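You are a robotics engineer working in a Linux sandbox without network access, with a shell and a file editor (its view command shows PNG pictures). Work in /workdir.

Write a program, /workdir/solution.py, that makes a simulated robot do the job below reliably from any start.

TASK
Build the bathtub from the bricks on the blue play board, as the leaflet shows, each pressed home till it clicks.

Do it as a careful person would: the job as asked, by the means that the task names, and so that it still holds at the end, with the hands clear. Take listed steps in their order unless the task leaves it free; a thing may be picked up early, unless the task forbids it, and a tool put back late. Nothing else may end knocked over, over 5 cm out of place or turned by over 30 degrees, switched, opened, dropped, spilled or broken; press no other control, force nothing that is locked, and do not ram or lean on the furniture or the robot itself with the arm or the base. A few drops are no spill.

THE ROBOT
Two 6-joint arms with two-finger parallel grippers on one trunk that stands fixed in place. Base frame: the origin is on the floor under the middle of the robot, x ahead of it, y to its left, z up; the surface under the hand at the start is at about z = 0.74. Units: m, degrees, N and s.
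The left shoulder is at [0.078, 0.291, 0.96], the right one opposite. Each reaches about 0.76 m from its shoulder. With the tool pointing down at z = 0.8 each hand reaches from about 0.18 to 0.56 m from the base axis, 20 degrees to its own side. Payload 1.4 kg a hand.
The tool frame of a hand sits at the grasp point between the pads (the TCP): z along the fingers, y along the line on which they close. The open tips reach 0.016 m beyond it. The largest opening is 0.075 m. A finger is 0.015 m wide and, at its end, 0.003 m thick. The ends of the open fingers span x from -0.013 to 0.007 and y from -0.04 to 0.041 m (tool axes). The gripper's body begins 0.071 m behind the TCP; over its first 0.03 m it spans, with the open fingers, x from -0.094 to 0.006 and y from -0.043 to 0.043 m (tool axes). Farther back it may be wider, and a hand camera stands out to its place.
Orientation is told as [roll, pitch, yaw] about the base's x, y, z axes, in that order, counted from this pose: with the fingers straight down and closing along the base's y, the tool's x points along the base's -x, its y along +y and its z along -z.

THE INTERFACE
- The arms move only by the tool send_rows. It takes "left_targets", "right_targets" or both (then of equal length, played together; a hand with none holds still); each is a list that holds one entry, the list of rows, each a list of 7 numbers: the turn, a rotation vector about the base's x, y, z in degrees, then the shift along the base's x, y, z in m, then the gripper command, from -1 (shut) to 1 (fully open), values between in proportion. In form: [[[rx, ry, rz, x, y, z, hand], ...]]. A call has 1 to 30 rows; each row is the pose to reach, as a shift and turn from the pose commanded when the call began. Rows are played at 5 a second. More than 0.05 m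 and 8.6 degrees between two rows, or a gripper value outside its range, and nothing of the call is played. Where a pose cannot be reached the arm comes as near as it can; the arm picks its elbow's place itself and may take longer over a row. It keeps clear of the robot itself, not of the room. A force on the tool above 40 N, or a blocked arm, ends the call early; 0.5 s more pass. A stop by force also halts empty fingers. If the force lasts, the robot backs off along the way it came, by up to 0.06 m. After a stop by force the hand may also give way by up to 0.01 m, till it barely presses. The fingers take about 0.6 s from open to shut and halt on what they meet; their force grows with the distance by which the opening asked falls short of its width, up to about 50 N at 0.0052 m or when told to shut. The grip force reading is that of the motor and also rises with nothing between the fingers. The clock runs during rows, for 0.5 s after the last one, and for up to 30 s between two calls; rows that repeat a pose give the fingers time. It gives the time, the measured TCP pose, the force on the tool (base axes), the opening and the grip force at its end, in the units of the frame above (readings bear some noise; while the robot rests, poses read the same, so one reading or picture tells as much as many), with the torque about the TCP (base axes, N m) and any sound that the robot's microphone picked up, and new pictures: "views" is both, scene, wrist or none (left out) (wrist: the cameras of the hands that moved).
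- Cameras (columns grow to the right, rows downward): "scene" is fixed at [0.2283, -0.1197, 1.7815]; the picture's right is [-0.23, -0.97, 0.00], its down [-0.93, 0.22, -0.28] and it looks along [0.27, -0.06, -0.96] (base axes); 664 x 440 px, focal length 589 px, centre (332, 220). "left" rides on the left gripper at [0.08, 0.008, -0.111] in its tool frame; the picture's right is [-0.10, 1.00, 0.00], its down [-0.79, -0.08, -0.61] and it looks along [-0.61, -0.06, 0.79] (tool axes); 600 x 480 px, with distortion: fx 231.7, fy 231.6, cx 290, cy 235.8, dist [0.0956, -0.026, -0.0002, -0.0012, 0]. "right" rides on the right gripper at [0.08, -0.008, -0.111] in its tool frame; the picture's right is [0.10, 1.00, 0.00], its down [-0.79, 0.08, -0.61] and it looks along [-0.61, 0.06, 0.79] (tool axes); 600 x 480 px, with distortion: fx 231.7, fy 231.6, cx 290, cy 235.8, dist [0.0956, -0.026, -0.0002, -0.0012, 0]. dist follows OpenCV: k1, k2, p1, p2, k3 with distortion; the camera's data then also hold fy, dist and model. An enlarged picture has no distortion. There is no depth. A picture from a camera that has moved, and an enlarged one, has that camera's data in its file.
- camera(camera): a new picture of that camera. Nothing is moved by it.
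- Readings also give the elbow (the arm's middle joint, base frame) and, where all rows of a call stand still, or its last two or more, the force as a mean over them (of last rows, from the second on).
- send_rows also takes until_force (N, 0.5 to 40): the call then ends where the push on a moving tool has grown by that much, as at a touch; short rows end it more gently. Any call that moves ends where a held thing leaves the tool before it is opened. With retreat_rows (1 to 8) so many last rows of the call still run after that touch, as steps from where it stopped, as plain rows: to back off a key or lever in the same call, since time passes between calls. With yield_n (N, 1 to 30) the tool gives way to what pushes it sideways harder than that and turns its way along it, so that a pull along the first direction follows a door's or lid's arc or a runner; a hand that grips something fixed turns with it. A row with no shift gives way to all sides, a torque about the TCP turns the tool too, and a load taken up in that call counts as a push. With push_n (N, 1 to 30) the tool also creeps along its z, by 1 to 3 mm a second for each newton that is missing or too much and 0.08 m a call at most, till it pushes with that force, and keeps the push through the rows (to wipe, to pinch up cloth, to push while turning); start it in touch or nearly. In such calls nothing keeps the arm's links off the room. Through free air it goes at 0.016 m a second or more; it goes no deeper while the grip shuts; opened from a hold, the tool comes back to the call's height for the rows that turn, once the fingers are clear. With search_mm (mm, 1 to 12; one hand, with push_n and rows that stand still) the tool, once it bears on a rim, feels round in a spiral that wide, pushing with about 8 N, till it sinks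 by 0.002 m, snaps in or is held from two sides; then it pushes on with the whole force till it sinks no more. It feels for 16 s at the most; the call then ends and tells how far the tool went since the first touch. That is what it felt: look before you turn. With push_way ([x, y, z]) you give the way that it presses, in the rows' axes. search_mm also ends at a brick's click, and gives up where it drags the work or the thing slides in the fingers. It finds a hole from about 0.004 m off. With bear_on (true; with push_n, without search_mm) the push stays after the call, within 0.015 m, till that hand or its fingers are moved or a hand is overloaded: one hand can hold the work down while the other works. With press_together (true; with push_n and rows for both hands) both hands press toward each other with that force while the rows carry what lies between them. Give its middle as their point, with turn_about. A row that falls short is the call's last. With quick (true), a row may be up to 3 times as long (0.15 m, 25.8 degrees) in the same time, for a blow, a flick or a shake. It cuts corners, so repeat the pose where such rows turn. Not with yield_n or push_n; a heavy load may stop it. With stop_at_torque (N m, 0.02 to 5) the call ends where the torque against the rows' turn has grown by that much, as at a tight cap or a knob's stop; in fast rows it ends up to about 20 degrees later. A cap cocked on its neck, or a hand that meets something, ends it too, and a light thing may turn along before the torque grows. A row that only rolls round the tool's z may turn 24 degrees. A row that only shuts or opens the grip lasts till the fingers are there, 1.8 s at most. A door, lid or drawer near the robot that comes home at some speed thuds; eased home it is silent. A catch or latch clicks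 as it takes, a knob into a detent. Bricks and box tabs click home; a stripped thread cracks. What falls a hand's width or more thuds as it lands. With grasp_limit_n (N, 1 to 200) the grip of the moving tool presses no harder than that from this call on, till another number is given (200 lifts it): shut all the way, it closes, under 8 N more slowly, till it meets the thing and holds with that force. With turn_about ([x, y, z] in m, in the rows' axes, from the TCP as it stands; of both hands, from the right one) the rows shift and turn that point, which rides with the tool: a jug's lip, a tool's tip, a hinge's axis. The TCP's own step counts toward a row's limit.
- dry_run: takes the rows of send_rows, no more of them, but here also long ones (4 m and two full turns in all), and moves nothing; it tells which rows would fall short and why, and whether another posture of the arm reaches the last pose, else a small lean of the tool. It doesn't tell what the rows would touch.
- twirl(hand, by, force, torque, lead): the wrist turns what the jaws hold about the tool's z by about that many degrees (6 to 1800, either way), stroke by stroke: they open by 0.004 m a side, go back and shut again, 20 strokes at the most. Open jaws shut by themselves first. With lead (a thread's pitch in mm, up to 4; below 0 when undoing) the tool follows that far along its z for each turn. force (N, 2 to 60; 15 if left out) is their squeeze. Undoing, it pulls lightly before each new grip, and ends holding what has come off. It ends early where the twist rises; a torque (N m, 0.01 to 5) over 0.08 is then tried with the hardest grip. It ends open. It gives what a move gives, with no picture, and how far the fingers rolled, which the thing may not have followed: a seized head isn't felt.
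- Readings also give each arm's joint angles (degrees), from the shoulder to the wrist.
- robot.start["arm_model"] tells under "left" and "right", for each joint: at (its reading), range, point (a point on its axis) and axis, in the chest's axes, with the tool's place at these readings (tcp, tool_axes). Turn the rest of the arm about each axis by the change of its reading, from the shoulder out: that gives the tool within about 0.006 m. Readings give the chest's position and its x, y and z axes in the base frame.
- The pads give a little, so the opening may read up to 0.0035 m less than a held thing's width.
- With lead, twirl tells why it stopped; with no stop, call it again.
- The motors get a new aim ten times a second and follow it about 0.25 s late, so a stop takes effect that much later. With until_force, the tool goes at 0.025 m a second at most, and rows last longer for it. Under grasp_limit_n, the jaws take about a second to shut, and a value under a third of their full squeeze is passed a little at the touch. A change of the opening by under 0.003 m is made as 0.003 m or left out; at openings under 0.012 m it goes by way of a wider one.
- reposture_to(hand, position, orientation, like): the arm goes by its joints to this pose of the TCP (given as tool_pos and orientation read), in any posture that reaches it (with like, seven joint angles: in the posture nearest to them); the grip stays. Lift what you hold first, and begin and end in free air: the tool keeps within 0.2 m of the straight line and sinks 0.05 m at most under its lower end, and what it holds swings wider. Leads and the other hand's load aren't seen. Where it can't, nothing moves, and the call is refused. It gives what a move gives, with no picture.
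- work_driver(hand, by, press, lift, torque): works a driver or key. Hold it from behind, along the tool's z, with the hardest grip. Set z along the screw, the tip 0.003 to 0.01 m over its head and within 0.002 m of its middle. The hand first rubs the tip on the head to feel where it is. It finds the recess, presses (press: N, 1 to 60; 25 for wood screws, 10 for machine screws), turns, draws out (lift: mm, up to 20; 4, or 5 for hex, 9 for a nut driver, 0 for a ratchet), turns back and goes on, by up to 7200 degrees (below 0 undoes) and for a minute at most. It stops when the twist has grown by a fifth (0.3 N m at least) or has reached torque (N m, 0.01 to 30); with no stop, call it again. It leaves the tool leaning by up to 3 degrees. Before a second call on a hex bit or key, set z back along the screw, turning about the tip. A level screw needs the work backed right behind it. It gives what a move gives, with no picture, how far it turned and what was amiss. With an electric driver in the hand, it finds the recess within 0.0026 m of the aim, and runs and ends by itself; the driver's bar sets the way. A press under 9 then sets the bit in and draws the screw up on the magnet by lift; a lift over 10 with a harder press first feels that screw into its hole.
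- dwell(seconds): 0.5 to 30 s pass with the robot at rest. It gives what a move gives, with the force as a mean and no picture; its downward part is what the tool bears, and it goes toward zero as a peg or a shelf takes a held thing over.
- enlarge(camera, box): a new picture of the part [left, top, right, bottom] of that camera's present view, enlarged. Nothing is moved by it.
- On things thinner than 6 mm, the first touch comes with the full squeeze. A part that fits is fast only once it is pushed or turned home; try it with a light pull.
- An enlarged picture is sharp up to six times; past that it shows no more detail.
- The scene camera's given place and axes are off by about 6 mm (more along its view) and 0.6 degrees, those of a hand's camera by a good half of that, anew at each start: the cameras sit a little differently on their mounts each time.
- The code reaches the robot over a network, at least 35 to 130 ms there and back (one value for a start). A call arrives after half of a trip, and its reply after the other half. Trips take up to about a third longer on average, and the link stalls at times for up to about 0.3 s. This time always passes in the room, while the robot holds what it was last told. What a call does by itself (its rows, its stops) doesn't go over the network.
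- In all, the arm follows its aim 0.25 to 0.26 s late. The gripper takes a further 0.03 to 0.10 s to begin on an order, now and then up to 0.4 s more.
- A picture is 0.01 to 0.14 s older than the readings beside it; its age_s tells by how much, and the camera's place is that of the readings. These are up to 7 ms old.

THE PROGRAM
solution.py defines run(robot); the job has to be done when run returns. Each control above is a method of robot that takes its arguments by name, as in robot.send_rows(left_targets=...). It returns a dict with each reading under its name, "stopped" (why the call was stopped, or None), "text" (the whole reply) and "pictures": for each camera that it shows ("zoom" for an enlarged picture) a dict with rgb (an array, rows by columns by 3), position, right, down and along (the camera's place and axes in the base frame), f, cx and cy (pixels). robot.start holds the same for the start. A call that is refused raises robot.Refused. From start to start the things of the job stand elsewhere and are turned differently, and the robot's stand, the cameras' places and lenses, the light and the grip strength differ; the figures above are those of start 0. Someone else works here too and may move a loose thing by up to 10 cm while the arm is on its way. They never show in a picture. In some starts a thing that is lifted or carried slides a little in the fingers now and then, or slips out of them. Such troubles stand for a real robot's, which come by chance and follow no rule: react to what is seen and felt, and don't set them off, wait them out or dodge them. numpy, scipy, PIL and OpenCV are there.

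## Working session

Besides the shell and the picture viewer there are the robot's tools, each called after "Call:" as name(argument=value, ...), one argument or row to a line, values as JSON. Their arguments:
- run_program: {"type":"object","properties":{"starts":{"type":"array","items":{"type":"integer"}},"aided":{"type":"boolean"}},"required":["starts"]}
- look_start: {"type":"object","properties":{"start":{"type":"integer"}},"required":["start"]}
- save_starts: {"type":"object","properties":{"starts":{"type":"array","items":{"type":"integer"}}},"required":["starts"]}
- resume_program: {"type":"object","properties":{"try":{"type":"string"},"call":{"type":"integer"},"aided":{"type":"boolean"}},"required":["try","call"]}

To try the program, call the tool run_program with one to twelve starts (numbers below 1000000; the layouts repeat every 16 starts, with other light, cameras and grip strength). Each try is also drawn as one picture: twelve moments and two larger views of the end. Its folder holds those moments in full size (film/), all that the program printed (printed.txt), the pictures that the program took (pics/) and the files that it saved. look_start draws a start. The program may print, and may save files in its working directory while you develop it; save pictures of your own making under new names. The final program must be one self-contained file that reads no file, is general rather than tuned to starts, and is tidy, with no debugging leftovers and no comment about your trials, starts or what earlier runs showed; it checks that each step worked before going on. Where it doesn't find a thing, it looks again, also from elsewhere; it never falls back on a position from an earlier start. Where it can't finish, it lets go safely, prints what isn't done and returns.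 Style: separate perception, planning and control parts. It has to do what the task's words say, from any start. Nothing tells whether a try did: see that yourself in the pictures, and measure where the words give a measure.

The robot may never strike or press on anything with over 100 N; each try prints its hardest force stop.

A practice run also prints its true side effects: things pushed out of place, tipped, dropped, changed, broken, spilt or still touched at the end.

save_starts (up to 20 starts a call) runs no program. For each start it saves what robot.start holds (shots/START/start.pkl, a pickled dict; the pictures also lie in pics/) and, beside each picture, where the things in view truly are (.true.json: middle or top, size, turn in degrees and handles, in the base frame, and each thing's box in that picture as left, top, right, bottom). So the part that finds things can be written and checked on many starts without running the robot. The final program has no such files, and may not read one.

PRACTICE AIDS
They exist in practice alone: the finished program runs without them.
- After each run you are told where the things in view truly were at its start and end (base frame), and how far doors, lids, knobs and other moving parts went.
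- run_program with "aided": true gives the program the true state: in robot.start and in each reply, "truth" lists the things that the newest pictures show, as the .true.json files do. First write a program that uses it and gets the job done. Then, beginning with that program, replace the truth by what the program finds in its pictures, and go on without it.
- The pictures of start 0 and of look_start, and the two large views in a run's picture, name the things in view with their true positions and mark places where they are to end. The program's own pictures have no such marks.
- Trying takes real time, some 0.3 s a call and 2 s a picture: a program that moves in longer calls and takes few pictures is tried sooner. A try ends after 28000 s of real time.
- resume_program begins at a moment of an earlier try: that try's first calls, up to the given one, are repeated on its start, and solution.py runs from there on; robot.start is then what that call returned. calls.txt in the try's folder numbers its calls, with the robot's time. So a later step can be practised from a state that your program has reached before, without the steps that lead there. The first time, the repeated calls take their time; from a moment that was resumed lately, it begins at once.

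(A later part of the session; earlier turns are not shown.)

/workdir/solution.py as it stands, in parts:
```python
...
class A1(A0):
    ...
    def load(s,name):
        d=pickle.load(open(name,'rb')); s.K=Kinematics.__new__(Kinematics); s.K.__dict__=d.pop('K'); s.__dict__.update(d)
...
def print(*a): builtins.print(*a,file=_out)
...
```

View /workdir/pics/leaf.png

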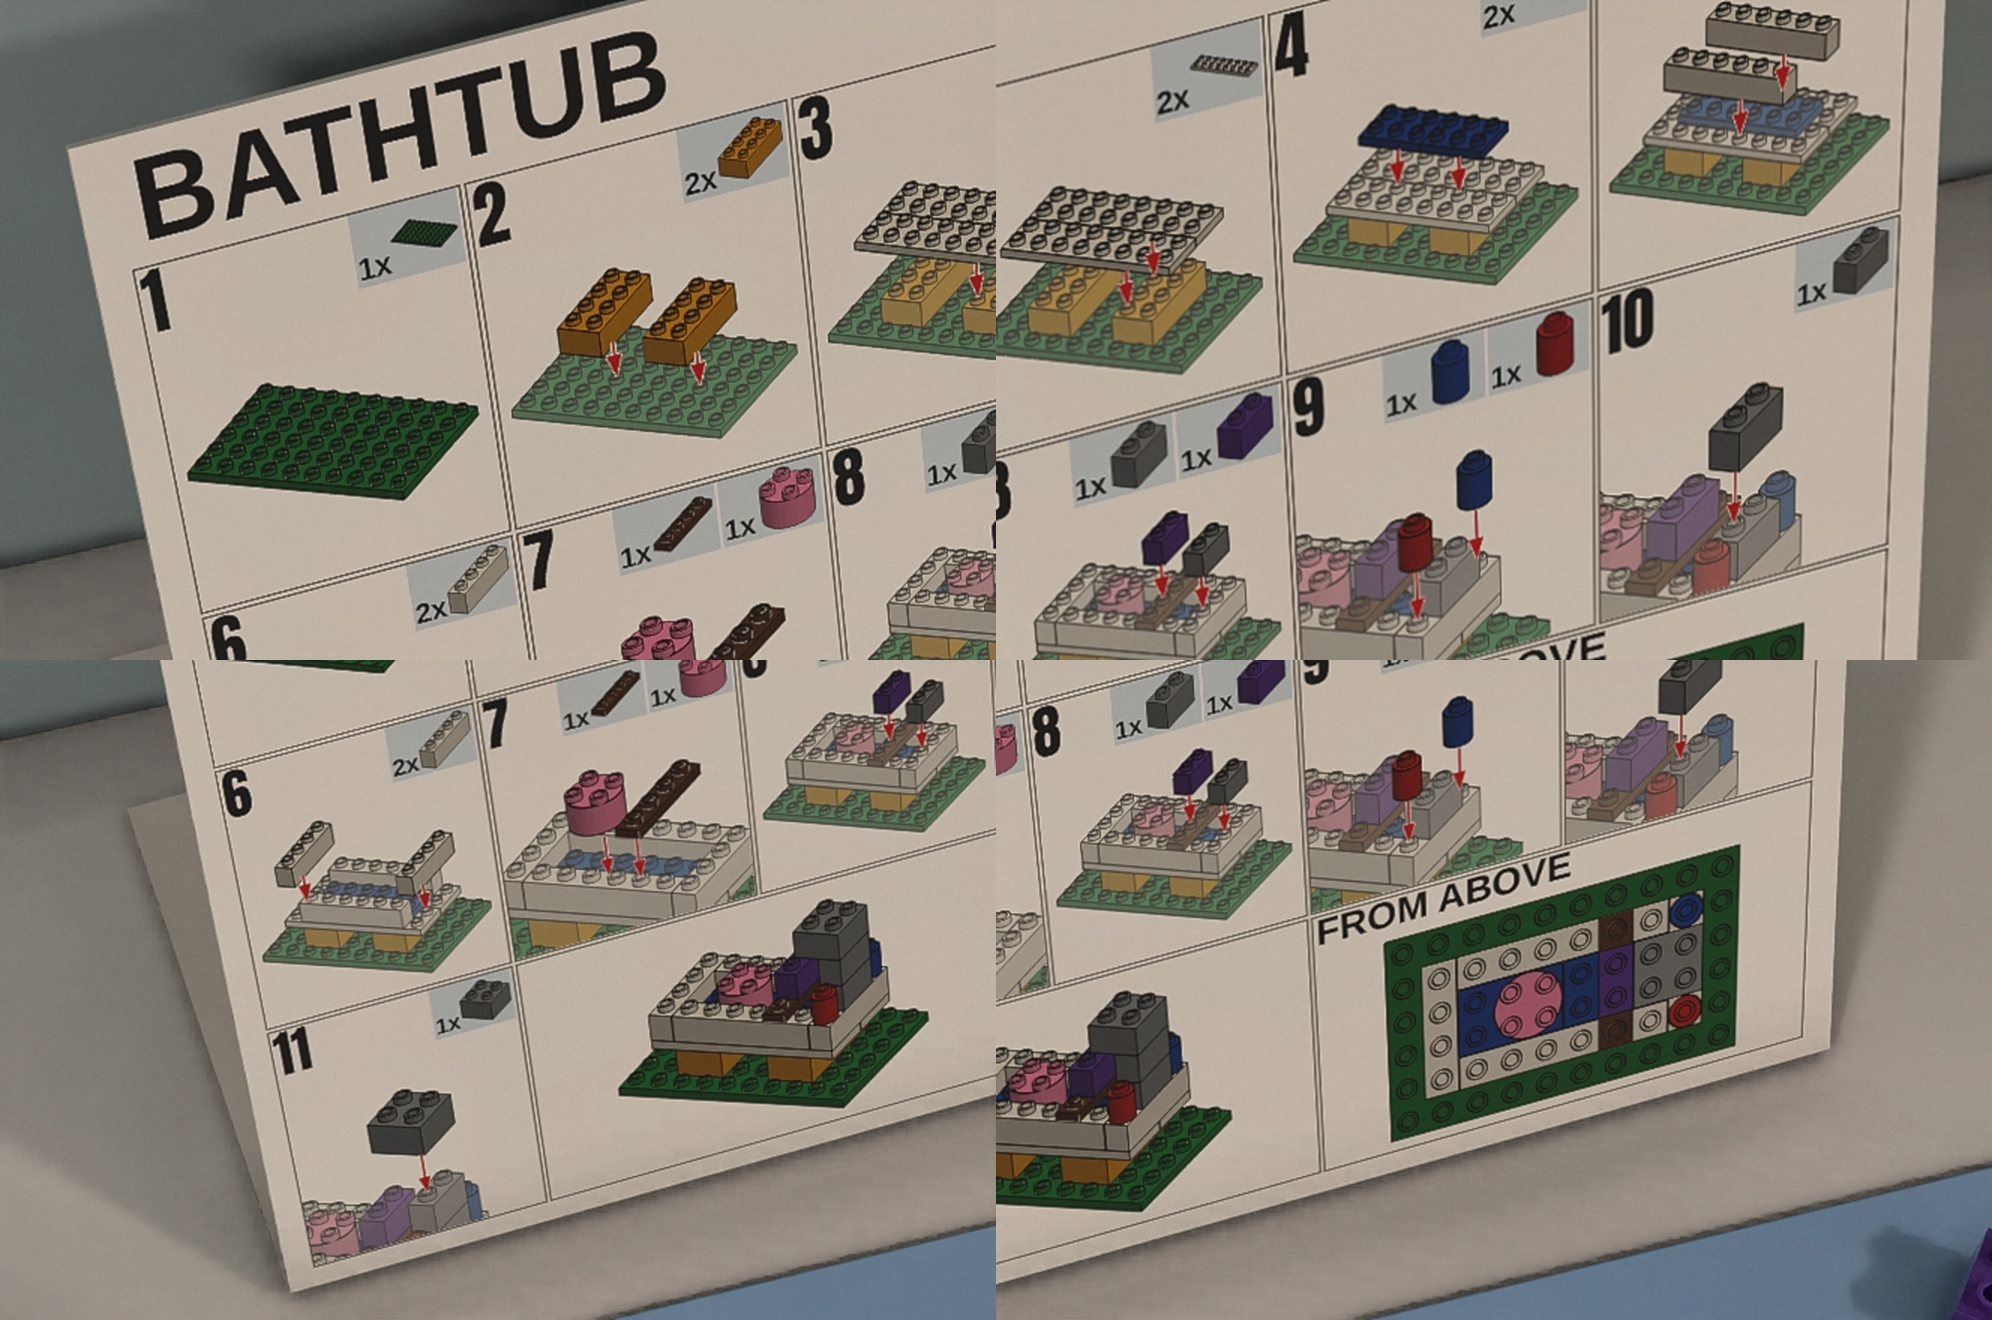

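```bash
cd /workdir; cat solution.py | tail -40; python - <<'E'
import pickle
d=pickle.load(open('runs/022_start7/survey.pkl','rb'))
print(d.keys()); 
for t in d['truth']: print(t)
print(d['views'][0].keys(), d['views'][0]['tiles'][0].keys())
E
ls runs/003_start15/pics
```

```text
    g=min(c,key=lambda x:norm(np.array(x['centre'][:2])*1000-near)) if near is not None else c[0]
    return pose(turn(Z*g['yaw']),[g['centre'][0]*1000,g['centre'][1]*1000,747])
def near_yaw(P,yaw,period=180): return P@spin(Z,round((yaw-heading(P[:3,0]))/period)*period)
DOWN=pose(POINTING_DOWN)
import pickle,time
class Rec:
    def __init__(s,robot): s.robot=robot; s.start=robot.start; s.log=[('start',{},robot.start)]; s.Refused=robot.Refused
    def __getattr__(s,n):
        def f(**kw):
            r=getattr(s.robot,n)(**kw); s.log.append((n,kw,r)); return r
        return f
    def save(s): pickle.dump(s.log,open('log.pkl','wb'))
import builtins
_out=open('out.txt','a',buffering=1)
def print(*a): builtins.print(*a,file=_out)
class Ex:
    def __init__(s,robot,src,kind):
        s.a=A1(robot,'right'); s.a.load(src+'/a.pkl'); s.B,s.H,s.goal=pickle.load(open(src+'/s.pkl','rb'))
        s.G=inverse(s.B)@s.goal
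        s.MB=Model([(Kind('g',10,6,PLATE),pose())]); s.MY=Model([(kind,pose())],1.5,16); s.n=0; s.B0=s.B
    def see(s):
        a=s.a; pic=a.look(apply(a.tool,[0,0,20]),70); mask_gripper(pic,a.tool,a.w)
        f=find(pic,s.MB,inverse(a.cam)@s.B,20,screens=[(s.MY,a.tool@s.H)])
        mask_gripper(pic,a.tool,a.w,False); P=a.tool@s.H
        g=find(pic,s.MY,P,20,belief(P,a.tool[:3,:3],(5,2,5),(2,5,2))); s.H=inverse(a.tool)@g.place
        a.E=difference(s.B@inverse(f.place)@a.tool,a.T)
        s.err=difference(a.true@s.H,s.goal)
        print('   err',s.err,'held',difference(s.H,inverse(DOWN)),'E',a.E,'%.2f %.2f'%(f.score,g.score)); dump(f'q{s.n}',pic,[f,g]); s.n+=1
def run(robot):
    robot=Rec(robot); R=A1(robot,'right'); L=A1(robot,'left'); out={'views':[],'truth':list(robot.start.get('truth',[]))}
    def tiles(a):
        cx=a.raw['cx']; pics=[]
        for box in ([cx-180,0,cx,144],[cx,0,cx+180,144],[cx-135,132,cx,240],[cx,132,cx+135,240]):
            r=robot.enlarge(camera=a.side,box=[int(v) for v in box]); pics.append(r['pictures']['zoom']); out['truth']+=r.get('truth',[])
        out['views'].append(dict(side=a.side,T=a.T,tool=a.tool,w=a.w,tiles=pics))
    P=lambda y:pose(turn(-Y*15)@POINTING_DOWN,[430,y,985])
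    L.go(P(210)); L.calib(); tiles(L); L.go(P(30)); tiles(L); L.go(pose(POINTING_DOWN,[280,400,950]))
    R.go(P(-540)); R.calib(); tiles(R); R.go(P(-350)); tiles(R); R.go(P(-160)); tiles(R)
    out['start']=robot.start
    pickle.dump(out,open('survey.pkl','wb'))
dict_keys(['views', 'truth', 'start'])
{'name': 'green base plate', 'centre': [0.579, -0.161, 0.753], 'size': [0.16, 0.096, 0.011], 'yaw': 7.0, 'tilt': 0, 'foot_top_z': [0.747, 0.758]}
{'name': 'yellow two-by-four brick', 'centre': [0.636, 0.199, 0.759], 'size': [0.064, 0.032, 0.023], 'yaw': -90.0, 'tilt': 0, 'foot_top_z': [0.747, 0.771]}
{'name': 'yellow two-by-four brick', 'centre': [0.484, -0.056, 0.759], 'size': [0.064, 0.032, 0.023], 'yaw': -178.0, 'tilt': 0, 'foot_top_z': [0.747, 0.771]}
{'name': 'white two-by-eight building plate', 'centre': [0.461, -0.358, 0.753], 'size': [0.128, 0.032, 0.011], 'yaw': -88.0, 'tilt': 0, 'foot_top_z': [0.747, 0.758]}
{'name': 'white two-by-eight building plate', 'centre': [0.52, 0.074, 0.753], 'size': [0.128, 0.032, 0.011], 'yaw': 91.0, 'tilt': 0, 'foot_top_z': [0.747, 0.758]}
{'name': 'blue two-by-three building plate', 'centre': [0.472, -0.53, 0.753], 'size': [0.048, 0.032, 0.011], 'yaw': -111.0, 'tilt': 0, 'foot_top_z': [0.747, 0.758]}
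{'name': 'blue two-by-three building plate', 'centre': [0.535, -0.316, 0.753], 'size': [0.048, 0.032, 0.011], 'yaw': -80.0, 'tilt': 0, 'foot_top_z': [0.747, 0.758]}
{'name': 'white one-by-six brick', 'centre': [0.634, -0.333, 0.759], 'size': [0.096, 0.016, 0.023], 'yaw': 68.0, 'tilt': 0, 'foot_top_z': [0.747, 0.771]}
{'name': 'white one-by-six brick', 'centre': [0.586, 0.085, 0.759], 'size': [0.096, 0.016, 0.023], 'yaw': 101.0, 'tilt': 0, 'foot_top_z': [0.747, 0.771]}
{'name': 'white one-by-four brick', 'centre': [0.641, -0.428, 0.759], 'size': [0.064, 0.016, 0.023], 'yaw': -128.0, 'tilt': 0, 'foot_top_z': [0.747, 0.771]}
{'name': 'white one-by-four brick', 'centre': [0.418, 0.03, 0.748], 'size': [0.064, 0.016, 0.023], 'yaw': 80.0, 'tilt': 90, 'foot_top_z': [0.74, 0.756]}
{'name': 'pink round brick', 'centre': [0.618, -0.003, 0.759], 'size': [0.032, 0.032, 0.023], 'yaw': -80.0, 'tilt': 0, 'foot_top_z': [0.747, 0.771]}
{'name': 'brown one-by-four building plate', 'centre': [0.513, 0.199, 0.753], 'size': [0.064, 0.016, 0.011], 'yaw': 88.0, 'tilt': 0, 'foot_top_z': [0.747, 0.758]}
{'name': 'purple one-by-two brick', 'centre': [0.541, -0.395, 0.759], 'size': [0.032, 0.016, 0.023], 'yaw': -147.0, 'tilt': 0, 'foot_top_z': [0.747, 0.771]}
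{'name': 'grey one-by-two brick', 'centre': [0.62, -0.499, 0.759], 'size': [0.032, 0.016, 0.023], 'yaw': 4.0, 'tilt': 0, 'foot_top_z': [0.747, 0.771]}
{'name': 'red round brick', 'centre': [0.558, 0.201, 0.759], 'size': [0.016, 0.016, 0.023], 'yaw': -133.0, 'tilt': 0, 'foot_top_z': [0.747, 0.771]}
{'name': 'green base plate', 'centre': [0.579, -0.161, 0.753], 'size': [0.16, 0.096, 0.011], 'yaw': 7.0, 'tilt': 0, 'foot_top_z': [0.747, 0.758]}
{'name': 'yellow two-by-four brick', 'centre': [0.636, 0.199, 0.759], 'size': [0.064, 0.032, 0.023], 'yaw': -90.0, 'tilt': 0, 'foot_top_z': [0.747, 0.771]}
{'name': 'yellow two-by-four brick', 'centre': [0.484, -0.056, 0.759], 'size': [0.064, 0.032, 0.023], 'yaw': -178.0, 'tilt': 0, 'foot_top_z': [0.747, 0.771]}
{'name': 'white two-by-eight building plate', 'centre': [0.461, -0.358, 0.753], 'size': [0.128, 0.032, 0.011], 'yaw': -88.0, 'tilt': 0, 'foot_top_z': [0.747, 0.758]}
{'name': 'white two-by-eight building plate', 'centre': [0.52, 0.074, 0.753], 'size': [0.128, 0.032, 0.011], 'yaw': 91.0, 'tilt': 0, 'foot_top_z': [0.747, 0.758]}
{'name': 'blue two-by-three building plate', 'centre': [0.472, -0.53, 0.753], 'size': [0.048, 0.032, 0.011], 'yaw': -111.0, 'tilt': 0, 'foot_top_z': [0.747, 0.758]}
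{'name': 'blue two-by-three building plate', 'centre': [0.535, -0.316, 0.753], 'size': [0.048, 0.032, 0.011], 'yaw': -80.0, 'tilt': 0, 'foot_top_z': [0.747, 0.758]}
{'name': 'white one-by-six brick', 'centre': [0.634, -0.333, 0.759], 'size': [0.096, 0.016, 0.023], 'yaw': 68.0, 'tilt': 0, 'foot_top_z': [0.747, 0.771]}
{'name': 'white one-by-six brick', 'centre': [0.586, 0.085, 0.759], 'size': [0.096, 0.016, 0.023], 'yaw': 101.0, 'tilt': 0, 'foot_top_z': [0.747, 0.771]}
{'name': 'white one-by-four brick', 'centre': [0.641, -0.428, 0.759], 'size': [0.064, 0.016, 0.023], 'yaw': -128.0, 'tilt': 0, 'foot_top_z': [0.747, 0.771]}
{'name': 'white one-by-four brick', 'centre': [0.418, 0.03, 0.748], 'size': [0.064, 0.016, 0.023], 'yaw': 80.0, 'tilt': 90, 'foot_top_z': [0.74, 0.756]}
{'name': 'pink round brick', 'centre': [0.618, -0.003, 0.759], 'size': [0.032, 0.032, 0.023], 'yaw': -80.0, 'tilt': 0, 'foot_top_z': [0.747, 0.771]}
{'name': 'brown one-by-four building plate', 'centre': [0.513, 0.199, 0.753], 'size': [0.064, 0.016, 0.011], 'yaw': 88.0, 'tilt': 0, 'foot_top_z': [0.747, 0.758]}
{'name': 'purple one-by-two brick', 'centre': [0.541, -0.395, 0.759], 'size': [0.032, 0.016, 0.023], 'yaw': -147.0, 'tilt': 0, 'foot_top_z': [0.747, 0.771]}
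{'name': 'grey one-by-two brick', 'centre': [0.62, -0.499, 0.759], 'size': [0.032, 0.016, 0.023], 'yaw': 4.0, 'tilt': 0, 'foot_top_z': [0.747, 0.771]}
{'name': 'red round brick', 'centre': [0.558, 0.201, 0.759], 'size': [0.016, 0.016, 0.023], 'yaw': -133.0, 'tilt': 0, 'foot_top_z': [0.747, 0.771]}
{'name': 'green base plate', 'centre': [0.579, -0.161, 0.753], 'size': [0.16, 0.096, 0.011], 'yaw': 7.0, 'tilt': 0, 'foot_top_z': [0.747, 0.758]}
{'name': 'yellow two-by-four brick', 'centre': [0.636, 0.199, 0.759], 'size': [0.064, 0.032, 0.023], 'yaw': -90.0, 'tilt': 0, 'foot_top_z': [0.747, 0.771]}
{'name': 'yellow two-by-four brick', 'centre': [0.484, -0.056, 0.759], 'size': [0.064, 0.032, 0.023], 'yaw': -178.0, 'tilt': 0, 'foot_top_z': [0.747, 0.771]}
{'name': 'white two-by-eight building plate', 'centre': [0.461, -0.358, 0.753], 'size': [0.128, 0.032, 0.011], 'yaw': -88.0, 'tilt': 0, 'foot_top_z': [0.747, 0.758]}
{'name': 'white two-by-eight building plate', 'centre': [0.52, 0.074, 0.753], 'size': [0.128, 0.032, 0.011], 'yaw': 91.0, 'tilt': 0, 'foot_top_z': [0.747, 0.758]}
{'name': 'blue two-by-three building plate', 'centre': [0.472, -0.53, 0.753], 'size': [0.048, 0.032, 0.011], 'yaw': -111.0, 'tilt': 0, 'foot_top_z': [0.747, 0.758]}
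{'name': 'blue two-by-three building plate', 'centre': [0.535, -0.316, 0.753], 'size': [0.048, 0.032, 0.011], 'yaw': -80.0, 'tilt': 0, 'foot_top_z': [0.747, 0.758]}
{'name': 'white one-by-six brick', 'centre': [0.634, -0.333, 0.759], 'size': [0.096, 0.016, 0.023], 'yaw': 68.0, 'tilt': 0, 'foot_top_z': [0.747, 0.771]}
{'name': 'white one-by-six brick', 'centre': [0.586, 0.085, 0.759], 'size': [0.096, 0.016, 0.023], 'yaw': 101.0, 'tilt': 0, 'foot_top_z': [0.747, 0.771]}
{'name': 'white one-by-four brick', 'centre': [0.641, -0.428, 0.759], 'size': [0.064, 0.016, 0.023], 'yaw': -128.0, 'tilt': 0, 'foot_top_z': [0.747, 0.771]}
{'name': 'white one-by-four brick', 'centre': [0.418, 0.03, 0.748], 'size': [0.064, 0.016, 0.023], 'yaw': 80.0, 'tilt': 90, 'foot_top_z': [0.74, 0.756]}
{'name': 'pink round brick', 'centre': [0.618, -0.003, 0.759], 'size': [0.032, 0.032, 0.023], 'yaw': -80.0, 'tilt': 0, 'foot_top_z': [0.747, 0.771]}
{'name': 'brown one-by-four building plate', 'centre': [0.513, 0.199, 0.753], 'size': [0.064, 0.016, 0.011], 'yaw': 88.0, 'tilt': 0, 'foot_top_z': [0.747, 0.758]}
{'name': 'purple one-by-two brick', 'centre': [0.541, -0.395, 0.759], 'size': [0.032, 0.016, 0.023], 'yaw': -147.0, 'tilt': 0, 'foot_top_z': [0.747, 0.771]}
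{'name': 'grey one-by-two brick', 'centre': [0.62, -0.499, 0.759], 'size': [0.032, 0.016, 0.023], 'yaw': 4.0, 'tilt': 0, 'foot_top_z': [0.747, 0.771]}
{'name': 'red round brick', 'centre': [0.558, 0.201, 0.759], 'size': [0.016, 0.016, 0.023], 'yaw': -133.0, 'tilt': 0, 'foot_top_z': [0.747, 0.771]}
{'name': 'green base plate', 'centre': [0.579, -0.161, 0.753], 'size': [0.16, 0.096, 0.011], 'yaw': 7.0, 'tilt': 0, 'foot_top_z': [0.747, 0.758]}
{'name': 'yellow two-by-four brick', 'centre': [0.636, 0.199, 0.759], 'size': [0.064, 0.032, 0.023], 'yaw': -90.0, 'tilt': 0, 'foot_top_z': [0.747, 0.771]}
{'name': 'yellow two-by-four brick', 'centre': [0.484, -0.056, 0.759], 'size': [0.064, 0.032, 0.023], 'yaw': -178.0, 'tilt': 0, 'foot_top_z': [0.747, 0.771]}
{'name': 'white two-by-eight building plate', 'centre': [0.461, -0.358, 0.753], 'size': [0.128, 0.032, 0.011], 'yaw': -88.0, 'tilt': 0, 'foot_top_z': [0.747, 0.758]}
{'name': 'white two-by-eight building plate', 'centre': [0.52, 0.074, 0.753], 'size': [0.128, 0.032, 0.011], 'yaw': 91.0, 'tilt': 0, 'foot_top_z': [0.747, 0.758]}
{'name': 'blue two-by-three building plate', 'centre': [0.472, -0.53, 0.753], 'size': [0.048, 0.032, 0.011], 'yaw': -111.0, 'tilt': 0, 'foot_top_z': [0.747, 0.758]}
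{'name': 'blue two-by-three building plate', 'centre': [0.535, -0.316, 0.753], 'size': [0.048, 0.032, 0.011], 'yaw': -80.0, 'tilt': 0, 'foot_top_z': [0.747, 0.758]}
{'name': 'white one-by-six brick', 'centre': [0.634, -0.333, 0.759], 'size': [0.096, 0.016, 0.023], 'yaw': 68.0, 'tilt': 0, 'foot_top_z': [0.747, 0.771]}
{'name': 'white one-by-six brick', 'centre': [0.586, 0.085, 0.759], 'size': [0.096, 0.016, 0.023], 'yaw': 101.0, 'tilt': 0, 'foot_top_z': [0.747, 0.771]}
{'name': 'white one-by-four brick', 'centre': [0.641, -0.428, 0.759], 'size': [0.064, 0.016, 0.023], 'yaw': -128.0, 'tilt': 0, 'foot_top_z': [0.747, 0.771]}
{'name': 'white one-by-four brick', 'centre': [0.418, 0.03, 0.748], 'size': [0.064, 0.016, 0.023], 'yaw': 80.0, 'tilt': 90, 'foot_top_z': [0.74, 0.756]}
{'name': 'pink round brick', 'centre': [0.618, -0.003, 0.759], 'size': [0.032, 0.032, 0.023], 'yaw': -80.0, 'tilt': 0, 'foot_top_z': [0.747, 0.771]}
{'name': 'brown one-by-four building plate', 'centre': [0.513, 0.199, 0.753], 'size': [0.064, 0.016, 0.011], 'yaw': 88.0, 'tilt': 0, 'foot_top_z': [0.747, 0.758]}
{'name': 'purple one-by-two brick', 'centre': [0.541, -0.395, 0.759], 'size': [0.032, 0.016, 0.023], 'yaw': -147.0, 'tilt': 0, 'foot_top_z': [0.747, 0.771]}
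{'name': 'grey one-by-two brick', 'centre': [0.62, -0.499, 0.759], 'size': [0.032, 0.016, 0.023], 'yaw': 4.0, 'tilt': 0, 'foot_top_z': [0.747, 0.771]}
{'name': 'red round brick', 'centre': [0.558, 0.201, 0.759], 'size': [0.016, 0.016, 0.023], 'yaw': -133.0, 'tilt': 0, 'foot_top_z': [0.747, 0.771]}
{'name': 'green base plate', 'centre': [0.579, -0.161, 0.753], 'size': [0.16, 0.096, 0.011], 'yaw': 7.0, 'tilt': 0, 'foot_top_z': [0.747, 0.758]}
{'name': 'yellow two-by-four brick', 'centre': [0.636, 0.199, 0.759], 'size': [0.064, 0.032, 0.023], 'yaw': -90.0, 'tilt': 0, 'foot_top_z': [0.747, 0.771]}
{'name': 'yellow two-by-four brick', 'centre': [0.484, -0.056, 0.759], 'size': [0.064, 0.032, 0.023], 'yaw': -178.0, 'tilt': 0, 'foot_top_z': [0.747, 0.771]}
{'name': 'white two-by-eight building plate', 'centre': [0.461, -0.358, 0.753], 'size': [0.128, 0.032, 0.011], 'yaw': -88.0, 'tilt': 0, 'foot_top_z': [0.747, 0.758]}
{'name': 'white two-by-eight building plate', 'centre': [0.52, 0.074, 0.753], 'size': [0.128, 0.032, 0.011], 'yaw': 91.0, 'tilt': 0, 'foot_top_z': [0.747, 0.758]}
{'name': 'blue two-by-three building plate', 'centre': [0.472, -0.53, 0.753], 'size': [0.048, 0.032, 0.011], 'yaw': -111.0, 'tilt': 0, 'foot_top_z': [0.747, 0.758]}
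{'name': 'blue two-by-three building plate', 'centre': [0.535, -0.316, 0.753], 'size': [0.048, 0.032, 0.011], 'yaw': -80.0, 'tilt': 0, 'foot_top_z': [0.747, 0.758]}
{'name': 'white one-by-six brick', 'centre': [0.634, -0.333, 0.759], 'size': [0.096, 0.016, 0.023], 'yaw': 68.0, 'tilt': 0, 'foot_top_z': [0.747, 0.771]}
{'name': 'white one-by-six brick', 'centre': [0.586, 0.085, 0.759], 'size': [0.096, 0.016, 0.023], 'yaw': 101.0, 'tilt': 0, 'foot_top_z': [0.747, 0.771]}
{'name': 'white one-by-four brick', 'centre': [0.641, -0.428, 0.759], 'size': [0.064, 0.016, 0.023], 'yaw': -128.0, 'tilt': 0, 'foot_top_z': [0.747, 0.771]}
{'name': 'white one-by-four brick', 'centre': [0.418, 0.03, 0.748], 'size': [0.064, 0.016, 0.023], 'yaw': 80.0, 'tilt': 90, 'foot_top_z': [0.74, 0.756]}
{'name': 'pink round brick', 'centre': [0.618, -0.003, 0.759], 'size': [0.032, 0.032, 0.023], 'yaw': -80.0, 'tilt': 0, 'foot_top_z': [0.747, 0.771]}
{'name': 'brown one-by-four building plate', 'centre': [0.513, 0.199, 0.753], 'size': [0.064, 0.016, 0.011], 'yaw': 88.0, 'tilt': 0, 'foot_top_z': [0.747, 0.758]}
{'name': 'purple one-by-two brick', 'centre': [0.541, -0.395, 0.759], 'size': [0.032, 0.016, 0.023], 'yaw': -147.0, 'tilt': 0, 'foot_top_z': [0.747, 0.771]}
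{'name': 'grey one-by-two brick', 'centre': [0.62, -0.499, 0.759], 'size': [0.032, 0.016, 0.023], 'yaw': 4.0, 'tilt': 0, 'foot_top_z': [0.747, 0.771]}
{'name': 'red round brick', 'centre': [0.558, 0.201, 0.759], 'size': [0.016, 0.016, 0.023], 'yaw': -133.0, 'tilt': 0, 'foot_top_z': [0.747, 0.771]}
{'name': 'green base plate', 'centre': [0.579, -0.161, 0.753], 'size': [0.16, 0.096, 0.011], 'yaw': 7.0, 'tilt': 0, 'foot_top_z': [0.747, 0.758]}
< truncated lines 123-285 >
....461, -0.358, 0.753], 'size': [0.128, 0.032, 0.011], 'yaw': -88.0, 'tilt': 0, 'foot_top_z': [0.747, 0.758]}
{'name': 'white two-by-eight building plate', 'centre': [0.52, 0.074, 0.753], 'size': [0.128, 0.032, 0.011], 'yaw': 91.0, 'tilt': 0, 'foot_top_z': [0.747, 0.758]}
{'name': 'blue two-by-three building plate', 'centre': [0.472, -0.53, 0.753], 'size': [0.048, 0.032, 0.011], 'yaw': -111.0, 'tilt': 0, 'foot_top_z': [0.747, 0.758]}
{'name': 'blue two-by-three building plate', 'centre': [0.535, -0.316, 0.753], 'size': [0.048, 0.032, 0.011], 'yaw': -80.0, 'tilt': 0, 'foot_top_z': [0.747, 0.758]}
{'name': 'white one-by-six brick', 'centre': [0.634, -0.333, 0.759], 'size': [0.096, 0.016, 0.023], 'yaw': 68.0, 'tilt': 0, 'foot_top_z': [0.747, 0.771]}
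{'name': 'white one-by-six brick', 'centre': [0.586, 0.085, 0.759], 'size': [0.096, 0.016, 0.023], 'yaw': 101.0, 'tilt': 0, 'foot_top_z': [0.747, 0.771]}
{'name': 'white one-by-four brick', 'centre': [0.641, -0.428, 0.759], 'size': [0.064, 0.016, 0.023], 'yaw': -128.0, 'tilt': 0, 'foot_top_z': [0.747, 0.771]}
{'name': 'white one-by-four brick', 'centre': [0.418, 0.03, 0.748], 'size': [0.064, 0.016, 0.023], 'yaw': 80.0, 'tilt': 90, 'foot_top_z': [0.74, 0.756]}
{'name': 'pink round brick', 'centre': [0.618, -0.003, 0.759], 'size': [0.032, 0.032, 0.023], 'yaw': -80.0, 'tilt': 0, 'foot_top_z': [0.747, 0.771]}
{'name': 'brown one-by-four building plate', 'centre': [0.513, 0.199, 0.753], 'size': [0.064, 0.016, 0.011], 'yaw': 88.0, 'tilt': 0, 'foot_top_z': [0.747, 0.758]}
{'name': 'purple one-by-two brick', 'centre': [0.541, -0.395, 0.759], 'size': [0.032, 0.016, 0.023], 'yaw': -147.0, 'tilt': 0, 'foot_top_z': [0.747, 0.771]}
{'name': 'grey one-by-two brick', 'centre': [0.62, -0.499, 0.759], 'size': [0.032, 0.016, 0.023], 'yaw': 4.0, 'tilt': 0, 'foot_top_z': [0.747, 0.771]}
{'name': 'red round brick', 'centre': [0.558, 0.201, 0.759], 'size': [0.016, 0.016, 0.023], 'yaw': -133.0, 'tilt': 0, 'foot_top_z': [0.747, 0.771]}
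{'name': 'green base plate', 'centre': [0.579, -0.161, 0.753], 'size': [0.16, 0.096, 0.011], 'yaw': 7.0, 'tilt': 0, 'foot_top_z': [0.747, 0.758]}
{'name': 'yellow two-by-four brick', 'centre': [0.636, 0.199, 0.759], 'size': [0.064, 0.032, 0.023], 'yaw': -90.0, 'tilt': 0, 'foot_top_z': [0.747, 0.771]}
{'name': 'yellow two-by-four brick', 'centre': [0.484, -0.056, 0.759], 'size': [0.064, 0.032, 0.023], 'yaw': -178.0, 'tilt': 0, 'foot_top_z': [0.747, 0.771]}
{'name': 'white two-by-eight building plate', 'centre': [0.461, -0.358, 0.753], 'size': [0.128, 0.032, 0.011], 'yaw': -88.0, 'tilt': 0, 'foot_top_z': [0.747, 0.758]}
{'name': 'white two-by-eight building plate', 'centre': [0.52, 0.074, 0.753], 'size': [0.128, 0.032, 0.011], 'yaw': 91.0, 'tilt': 0, 'foot_top_z': [0.747, 0.758]}
{'name': 'blue two-by-three building plate', 'centre': [0.472, -0.53, 0.753], 'size': [0.048, 0.032, 0.011], 'yaw': -111.0, 'tilt': 0, 'foot_top_z': [0.747, 0.758]}
{'name': 'blue two-by-three building plate', 'centre': [0.535, -0.316, 0.753], 'size': [0.048, 0.032, 0.011], 'yaw': -80.0, 'tilt': 0, 'foot_top_z': [0.747, 0.758]}
{'name': 'white one-by-six brick', 'centre': [0.634, -0.333, 0.759], 'size': [0.096, 0.016, 0.023], 'yaw': 68.0, 'tilt': 0, 'foot_top_z': [0.747, 0.771]}
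{'name': 'white one-by-six brick', 'centre': [0.586, 0.085, 0.759], 'size': [0.096, 0.016, 0.023], 'yaw': 101.0, 'tilt': 0, 'foot_top_z': [0.747, 0.771]}
{'name': 'white one-by-four brick', 'centre': [0.641, -0.428, 0.759], 'size': [0.064, 0.016, 0.023], 'yaw': -128.0, 'tilt': 0, 'foot_top_z': [0.747, 0.771]}
{'name': 'white one-by-four brick', 'centre': [0.418, 0.03, 0.748], 'size': [0.064, 0.016, 0.023], 'yaw': 80.0, 'tilt': 90, 'foot_top_z': [0.74, 0.756]}
{'name': 'pink round brick', 'centre': [0.618, -0.003, 0.759], 'size': [0.032, 0.032, 0.023], 'yaw': -80.0, 'tilt': 0, 'foot_top_z': [0.747, 0.771]}
{'name': 'brown one-by-four building plate', 'centre': [0.513, 0.199, 0.753], 'size': [0.064, 0.016, 0.011], 'yaw': 88.0, 'tilt': 0, 'foot_top_z': [0.747, 0.758]}
{'name': 'purple one-by-two brick', 'centre': [0.541, -0.395, 0.759], 'size': [0.032, 0.016, 0.023], 'yaw': -147.0, 'tilt': 0, 'foot_top_z': [0.747, 0.771]}
{'name': 'grey one-by-two brick', 'centre': [0.62, -0.499, 0.759], 'size': [0.032, 0.016, 0.023], 'yaw': 4.0, 'tilt': 0, 'foot_top_z': [0.747, 0.771]}
{'name': 'red round brick', 'centre': [0.558, 0.201, 0.759], 'size': [0.016, 0.016, 0.023], 'yaw': -133.0, 'tilt': 0, 'foot_top_z': [0.747, 0.771]}
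{'name': 'green base plate', 'centre': [0.579, -0.161, 0.753], 'size': [0.16, 0.096, 0.011], 'yaw': 7.0, 'tilt': 0, 'foot_top_z': [0.747, 0.758]}
{'name': 'yellow two-by-four brick', 'centre': [0.636, 0.199, 0.759], 'size': [0.064, 0.032, 0.023], 'yaw': -90.0, 'tilt': 0, 'foot_top_z': [0.747, 0.771]}
{'name': 'yellow two-by-four brick', 'centre': [0.484, -0.056, 0.759], 'size': [0.064, 0.032, 0.023], 'yaw': -178.0, 'tilt': 0, 'foot_top_z': [0.747, 0.771]}
{'name': 'white two-by-eight building plate', 'centre': [0.461, -0.358, 0.753], 'size': [0.128, 0.032, 0.011], 'yaw': -88.0, 'tilt': 0, 'foot_top_z': [0.747, 0.758]}
{'name': 'white two-by-eight building plate', 'centre': [0.52, 0.074, 0.753], 'size': [0.128, 0.032, 0.011], 'yaw': 91.0, 'tilt': 0, 'foot_top_z': [0.747, 0.758]}
{'name': 'blue two-by-three building plate', 'centre': [0.472, -0.53, 0.753], 'size': [0.048, 0.032, 0.011], 'yaw': -111.0, 'tilt': 0, 'foot_top_z': [0.747, 0.758]}
{'name': 'blue two-by-three building plate', 'centre': [0.535, -0.316, 0.753], 'size': [0.048, 0.032, 0.011], 'yaw': -80.0, 'tilt': 0, 'foot_top_z': [0.747, 0.758]}
{'name': 'white one-by-six brick', 'centre': [0.634, -0.333, 0.759], 'size': [0.096, 0.016, 0.023], 'yaw': 68.0, 'tilt': 0, 'foot_top_z': [0.747, 0.771]}
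{'name': 'white one-by-six brick', 'centre': [0.586, 0.085, 0.759], 'size': [0.096, 0.016, 0.023], 'yaw': 101.0, 'tilt': 0, 'foot_top_z': [0.747, 0.771]}
{'name': 'white one-by-four brick', 'centre': [0.641, -0.428, 0.759], 'size': [0.064, 0.016, 0.023], 'yaw': -128.0, 'tilt': 0, 'foot_top_z': [0.747, 0.771]}
{'name': 'white one-by-four brick', 'centre': [0.418, 0.03, 0.748], 'size': [0.064, 0.016, 0.023], 'yaw': 80.0, 'tilt': 90, 'foot_top_z': [0.74, 0.756]}
{'name': 'pink round brick', 'centre': [0.618, -0.003, 0.759], 'size': [0.032, 0.032, 0.023], 'yaw': -80.0, 'tilt': 0, 'foot_top_z': [0.747, 0.771]}
{'name': 'brown one-by-four building plate', 'centre': [0.513, 0.199, 0.753], 'size': [0.064, 0.016, 0.011], 'yaw': 88.0, 'tilt': 0, 'foot_top_z': [0.747, 0.758]}
{'name': 'purple one-by-two brick', 'centre': [0.541, -0.395, 0.759], 'size': [0.032, 0.016, 0.023], 'yaw': -147.0, 'tilt': 0, 'foot_top_z': [0.747, 0.771]}
{'name': 'grey one-by-two brick', 'centre': [0.62, -0.499, 0.759], 'size': [0.032, 0.016, 0.023], 'yaw': 4.0, 'tilt': 0, 'foot_top_z': [0.747, 0.771]}
{'name': 'red round brick', 'centre': [0.558, 0.201, 0.759], 'size': [0.016, 0.016, 0.023], 'yaw': -133.0, 'tilt': 0, 'foot_top_z': [0.747, 0.771]}
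{'name': 'green base plate', 'centre': [0.579, -0.161, 0.753], 'size': [0.16, 0.096, 0.011], 'yaw': 7.0, 'tilt': 0, 'foot_top_z': [0.747, 0.758]}
{'name': 'yellow two-by-four brick', 'centre': [0.636, 0.199, 0.759], 'size': [0.064, 0.032, 0.023], 'yaw': -90.0, 'tilt': 0, 'foot_top_z': [0.747, 0.771]}
{'name': 'yellow two-by-four brick', 'centre': [0.484, -0.056, 0.759], 'size': [0.064, 0.032, 0.023], 'yaw': -178.0, 'tilt': 0, 'foot_top_z': [0.747, 0.771]}
{'name': 'white two-by-eight building plate', 'centre': [0.461, -0.358, 0.753], 'size': [0.128, 0.032, 0.011], 'yaw': -88.0, 'tilt': 0, 'foot_top_z': [0.747, 0.758]}
{'name': 'white two-by-eight building plate', 'centre': [0.52, 0.074, 0.753], 'size': [0.128, 0.032, 0.011], 'yaw': 91.0, 'tilt': 0, 'foot_top_z': [0.747, 0.758]}
{'name': 'blue two-by-three building plate', 'centre': [0.472, -0.53, 0.753], 'size': [0.048, 0.032, 0.011], 'yaw': -111.0, 'tilt': 0, 'foot_top_z': [0.747, 0.758]}
{'name': 'blue two-by-three building plate', 'centre': [0.535, -0.316, 0.753], 'size': [0.048, 0.032, 0.011], 'yaw': -80.0, 'tilt': 0, 'foot_top_z': [0.747, 0.758]}
{'name': 'white one-by-six brick', 'centre': [0.634, -0.333, 0.759], 'size': [0.096, 0.016, 0.023], 'yaw': 68.0, 'tilt': 0, 'foot_top_z': [0.747, 0.771]}
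{'name': 'white one-by-six brick', 'centre': [0.586, 0.085, 0.759], 'size': [0.096, 0.016, 0.023], 'yaw': 101.0, 'tilt': 0, 'foot_top_z': [0.747, 0.771]}
{'name': 'white one-by-four brick', 'centre': [0.641, -0.428, 0.759], 'size': [0.064, 0.016, 0.023], 'yaw': -128.0, 'tilt': 0, 'foot_top_z': [0.747, 0.771]}
{'name': 'white one-by-four brick', 'centre': [0.418, 0.03, 0.748], 'size': [0.064, 0.016, 0.023], 'yaw': 80.0, 'tilt': 90, 'foot_top_z': [0.74, 0.756]}
{'name': 'pink round brick', 'centre': [0.618, -0.003, 0.759], 'size': [0.032, 0.032, 0.023], 'yaw': -80.0, 'tilt': 0, 'foot_top_z': [0.747, 0.771]}
{'name': 'brown one-by-four building plate', 'centre': [0.513, 0.199, 0.753], 'size': [0.064, 0.016, 0.011], 'yaw': 88.0, 'tilt': 0, 'foot_top_z': [0.747, 0.758]}
{'name': 'purple one-by-two brick', 'centre': [0.541, -0.395, 0.759], 'size': [0.032, 0.016, 0.023], 'yaw': -147.0, 'tilt': 0, 'foot_top_z': [0.747, 0.771]}
{'name': 'grey one-by-two brick', 'centre': [0.62, -0.499, 0.759], 'size': [0.032, 0.016, 0.023], 'yaw': 4.0, 'tilt': 0, 'foot_top_z': [0.747, 0.771]}
{'name': 'red round brick', 'centre': [0.558, 0.201, 0.759], 'size': [0.016, 0.016, 0.023], 'yaw': -133.0, 'tilt': 0, 'foot_top_z': [0.747, 0.771]}
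{'name': 'green base plate', 'centre': [0.579, -0.161, 0.753], 'size': [0.16, 0.096, 0.011], 'yaw': 7.0, 'tilt': 0, 'foot_top_z': [0.747, 0.758]}
{'name': 'yellow two-by-four brick', 'centre': [0.636, 0.199, 0.759], 'size': [0.064, 0.032, 0.023], 'yaw': -90.0, 'tilt': 0, 'foot_top_z': [0.747, 0.771]}
{'name': 'yellow two-by-four brick', 'centre': [0.484, -0.056, 0.759], 'size': [0.064, 0.032, 0.023], 'yaw': -178.0, 'tilt': 0, 'foot_top_z': [0.747, 0.771]}
{'name': 'white two-by-eight building plate', 'centre': [0.461, -0.358, 0.753], 'size': [0.128, 0.032, 0.011], 'yaw': -88.0, 'tilt': 0, 'foot_top_z': [0.747, 0.758]}
{'name': 'white two-by-eight building plate', 'centre': [0.52, 0.074, 0.753], 'size': [0.128, 0.032, 0.011], 'yaw': 91.0, 'tilt': 0, 'foot_top_z': [0.747, 0.758]}
{'name': 'blue two-by-three building plate', 'centre': [0.472, -0.53, 0.753], 'size': [0.048, 0.032, 0.011], 'yaw': -111.0, 'tilt': 0, 'foot_top_z': [0.747, 0.758]}
{'name': 'blue two-by-three building plate', 'centre': [0.535, -0.316, 0.753], 'size': [0.048, 0.032, 0.011], 'yaw': -80.0, 'tilt': 0, 'foot_top_z': [0.747, 0.758]}
{'name': 'white one-by-six brick', 'centre': [0.634, -0.333, 0.759], 'size': [0.096, 0.016, 0.023], 'yaw': 68.0, 'tilt': 0, 'foot_top_z': [0.747, 0.771]}
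{'name': 'white one-by-six brick', 'centre': [0.586, 0.085, 0.759], 'size': [0.096, 0.016, 0.023], 'yaw': 101.0, 'tilt': 0, 'foot_top_z': [0.747, 0.771]}
{'name': 'white one-by-four brick', 'centre': [0.641, -0.428, 0.759], 'size': [0.064, 0.016, 0.023], 'yaw': -128.0, 'tilt': 0, 'foot_top_z': [0.747, 0.771]}
{'name': 'white one-by-four brick', 'centre': [0.418, 0.03, 0.748], 'size': [0.064, 0.016, 0.023], 'yaw': 80.0, 'tilt': 90, 'foot_top_z': [0.74, 0.756]}
{'name': 'pink round brick', 'centre': [0.618, -0.003, 0.759], 'size': [0.032, 0.032, 0.023], 'yaw': -80.0, 'tilt': 0, 'foot_top_z': [0.747, 0.771]}
{'name': 'brown one-by-four building plate', 'centre': [0.513, 0.199, 0.753], 'size': [0.064, 0.016, 0.011], 'yaw': 88.0, 'tilt': 0, 'foot_top_z': [0.747, 0.758]}
{'name': 'purple one-by-two brick', 'centre': [0.541, -0.395, 0.759], 'size': [0.032, 0.016, 0.023], 'yaw': -147.0, 'tilt': 0, 'foot_top_z': [0.747, 0.771]}
{'name': 'grey one-by-two brick', 'centre': [0.62, -0.499, 0.759], 'size': [0.032, 0.016, 0.023], 'yaw': 4.0, 'tilt': 0, 'foot_top_z': [0.747, 0.771]}
{'name': 'red round brick', 'centre': [0.558, 0.201, 0.759], 'size': [0.016, 0.016, 0.023], 'yaw': -133.0, 'tilt': 0, 'foot_top_z': [0.747, 0.771]}
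{'name': 'green base plate', 'centre': [0.579, -0.161, 0.753], 'size': [0.16, 0.096, 0.011], 'yaw': 7.0, 'tilt': 0, 'foot_top_z': [0.747, 0.758]}
{'name': 'yellow two-by-four brick', 'centre': [0.636, 0.199, 0.759], 'size': [0.064, 0.032, 0.023], 'yaw': -90.0, 'tilt': 0, 'foot_top_z': [0.747, 0.771]}
{'name': 'yellow two-by-four brick', 'centre': [0.484, -0.056, 0.759], 'size': [0.064, 0.032, 0.023], 'yaw': -178.0, 'tilt': 0, 'foot_top_z': [0.747, 0.771]}
{'name': 'white two-by-eight building plate', 'centre': [0.461, -0.358, 0.753], 'size': [0.128, 0.032, 0.011], 'yaw': -88.0, 'tilt': 0, 'foot_top_z': [0.747, 0.758]}
{'name': 'white two-by-eight building plate', 'centre': [0.52, 0.074, 0.753], 'size': [0.128, 0.032, 0.011], 'yaw': 91.0, 'tilt': 0, 'foot_top_z': [0.747, 0.758]}
{'name': 'blue two-by-three building plate', 'centre': [0.472, -0.53, 0.753], 'size': [0.048, 0.032, 0.011], 'yaw': -111.0, 'tilt': 0, 'foot_top_z': [0.747, 0.758]}
{'name': 'blue two-by-three building plate', 'centre': [0.535, -0.316, 0.753], 'size': [0.048, 0.032, 0.011], 'yaw': -80.0, 'tilt': 0, 'foot_top_z': [0.747, 0.758]}
{'name': 'white one-by-six brick', 'centre': [0.634, -0.333, 0.759], 'size': [0.096, 0.016, 0.023], 'yaw': 68.0, 'tilt': 0, 'foot_top_z': [0.747, 0.771]}
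{'name': 'white one-by-six brick', 'centre': [0.586, 0.085, 0.759], 'size': [0.096, 0.016, 0.023], 'yaw': 101.0, 'tilt': 0, 'foot_top_z': [0.747, 0.771]}
{'name': 'white one-by-four brick', 'centre': [0.641, -0.428, 0.759], 'size': [0.064, 0.016, 0.023], 'yaw': -128.0, 'tilt': 0, 'foot_top_z': [0.747, 0.771]}
{'name': 'white one-by-four brick', 'centre': [0.418, 0.03, 0.748], 'size': [0.064, 0.016, 0.023], 'yaw': 80.0, 'tilt': 90, 'foot_top_z': [0.74, 0.756]}
{'name': 'pink round brick', 'centre': [0.618, -0.003, 0.759], 'size': [0.032, 0.032, 0.023], 'yaw': -80.0, 'tilt': 0, 'foot_top_z': [0.747, 0.771]}
{'name': 'brown one-by-four building plate', 'centre': [0.513, 0.199, 0.753], 'size': [0.064, 0.016, 0.011], 'yaw': 88.0, 'tilt': 0, 'foot_top_z': [0.747, 0.758]}
{'name': 'purple one-by-two brick', 'centre': [0.541, -0.395, 0.759], 'size': [0.032, 0.016, 0.023], 'yaw': -147.0, 'tilt': 0, 'foot_top_z': [0.747, 0.771]}
{'name': 'grey one-by-two brick', 'centre': [0.62, -0.499, 0.759], 'size': [0.032, 0.016, 0.023], 'yaw': 4.0, 'tilt': 0, 'foot_top_z': [0.747, 0.771]}
{'name': 'red round brick', 'centre': [0.558, 0.201, 0.759], 'size': [0.016, 0.016, 0.023], 'yaw': -133.0, 'tilt': 0, 'foot_top_z': [0.747, 0.771]}
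dict_keys(['side', 'T', 'tool', 'w', 'tiles']) dict_keys(['position', 'right', 'down', 'along', 'f', 'cx', 'cy', 'age_s', 'rgb'])
000_left.json
000_left.png
000_right.json
000_right.png
000_scene.json
000_scene.png
001_zoom.json
001_zoom.png
002_zoom.json
002_zoom.png
003_zoom.json
003_zoom.png
004_zoom.json
004_zoom.png
005_zoom.json
005_zoom.png
```

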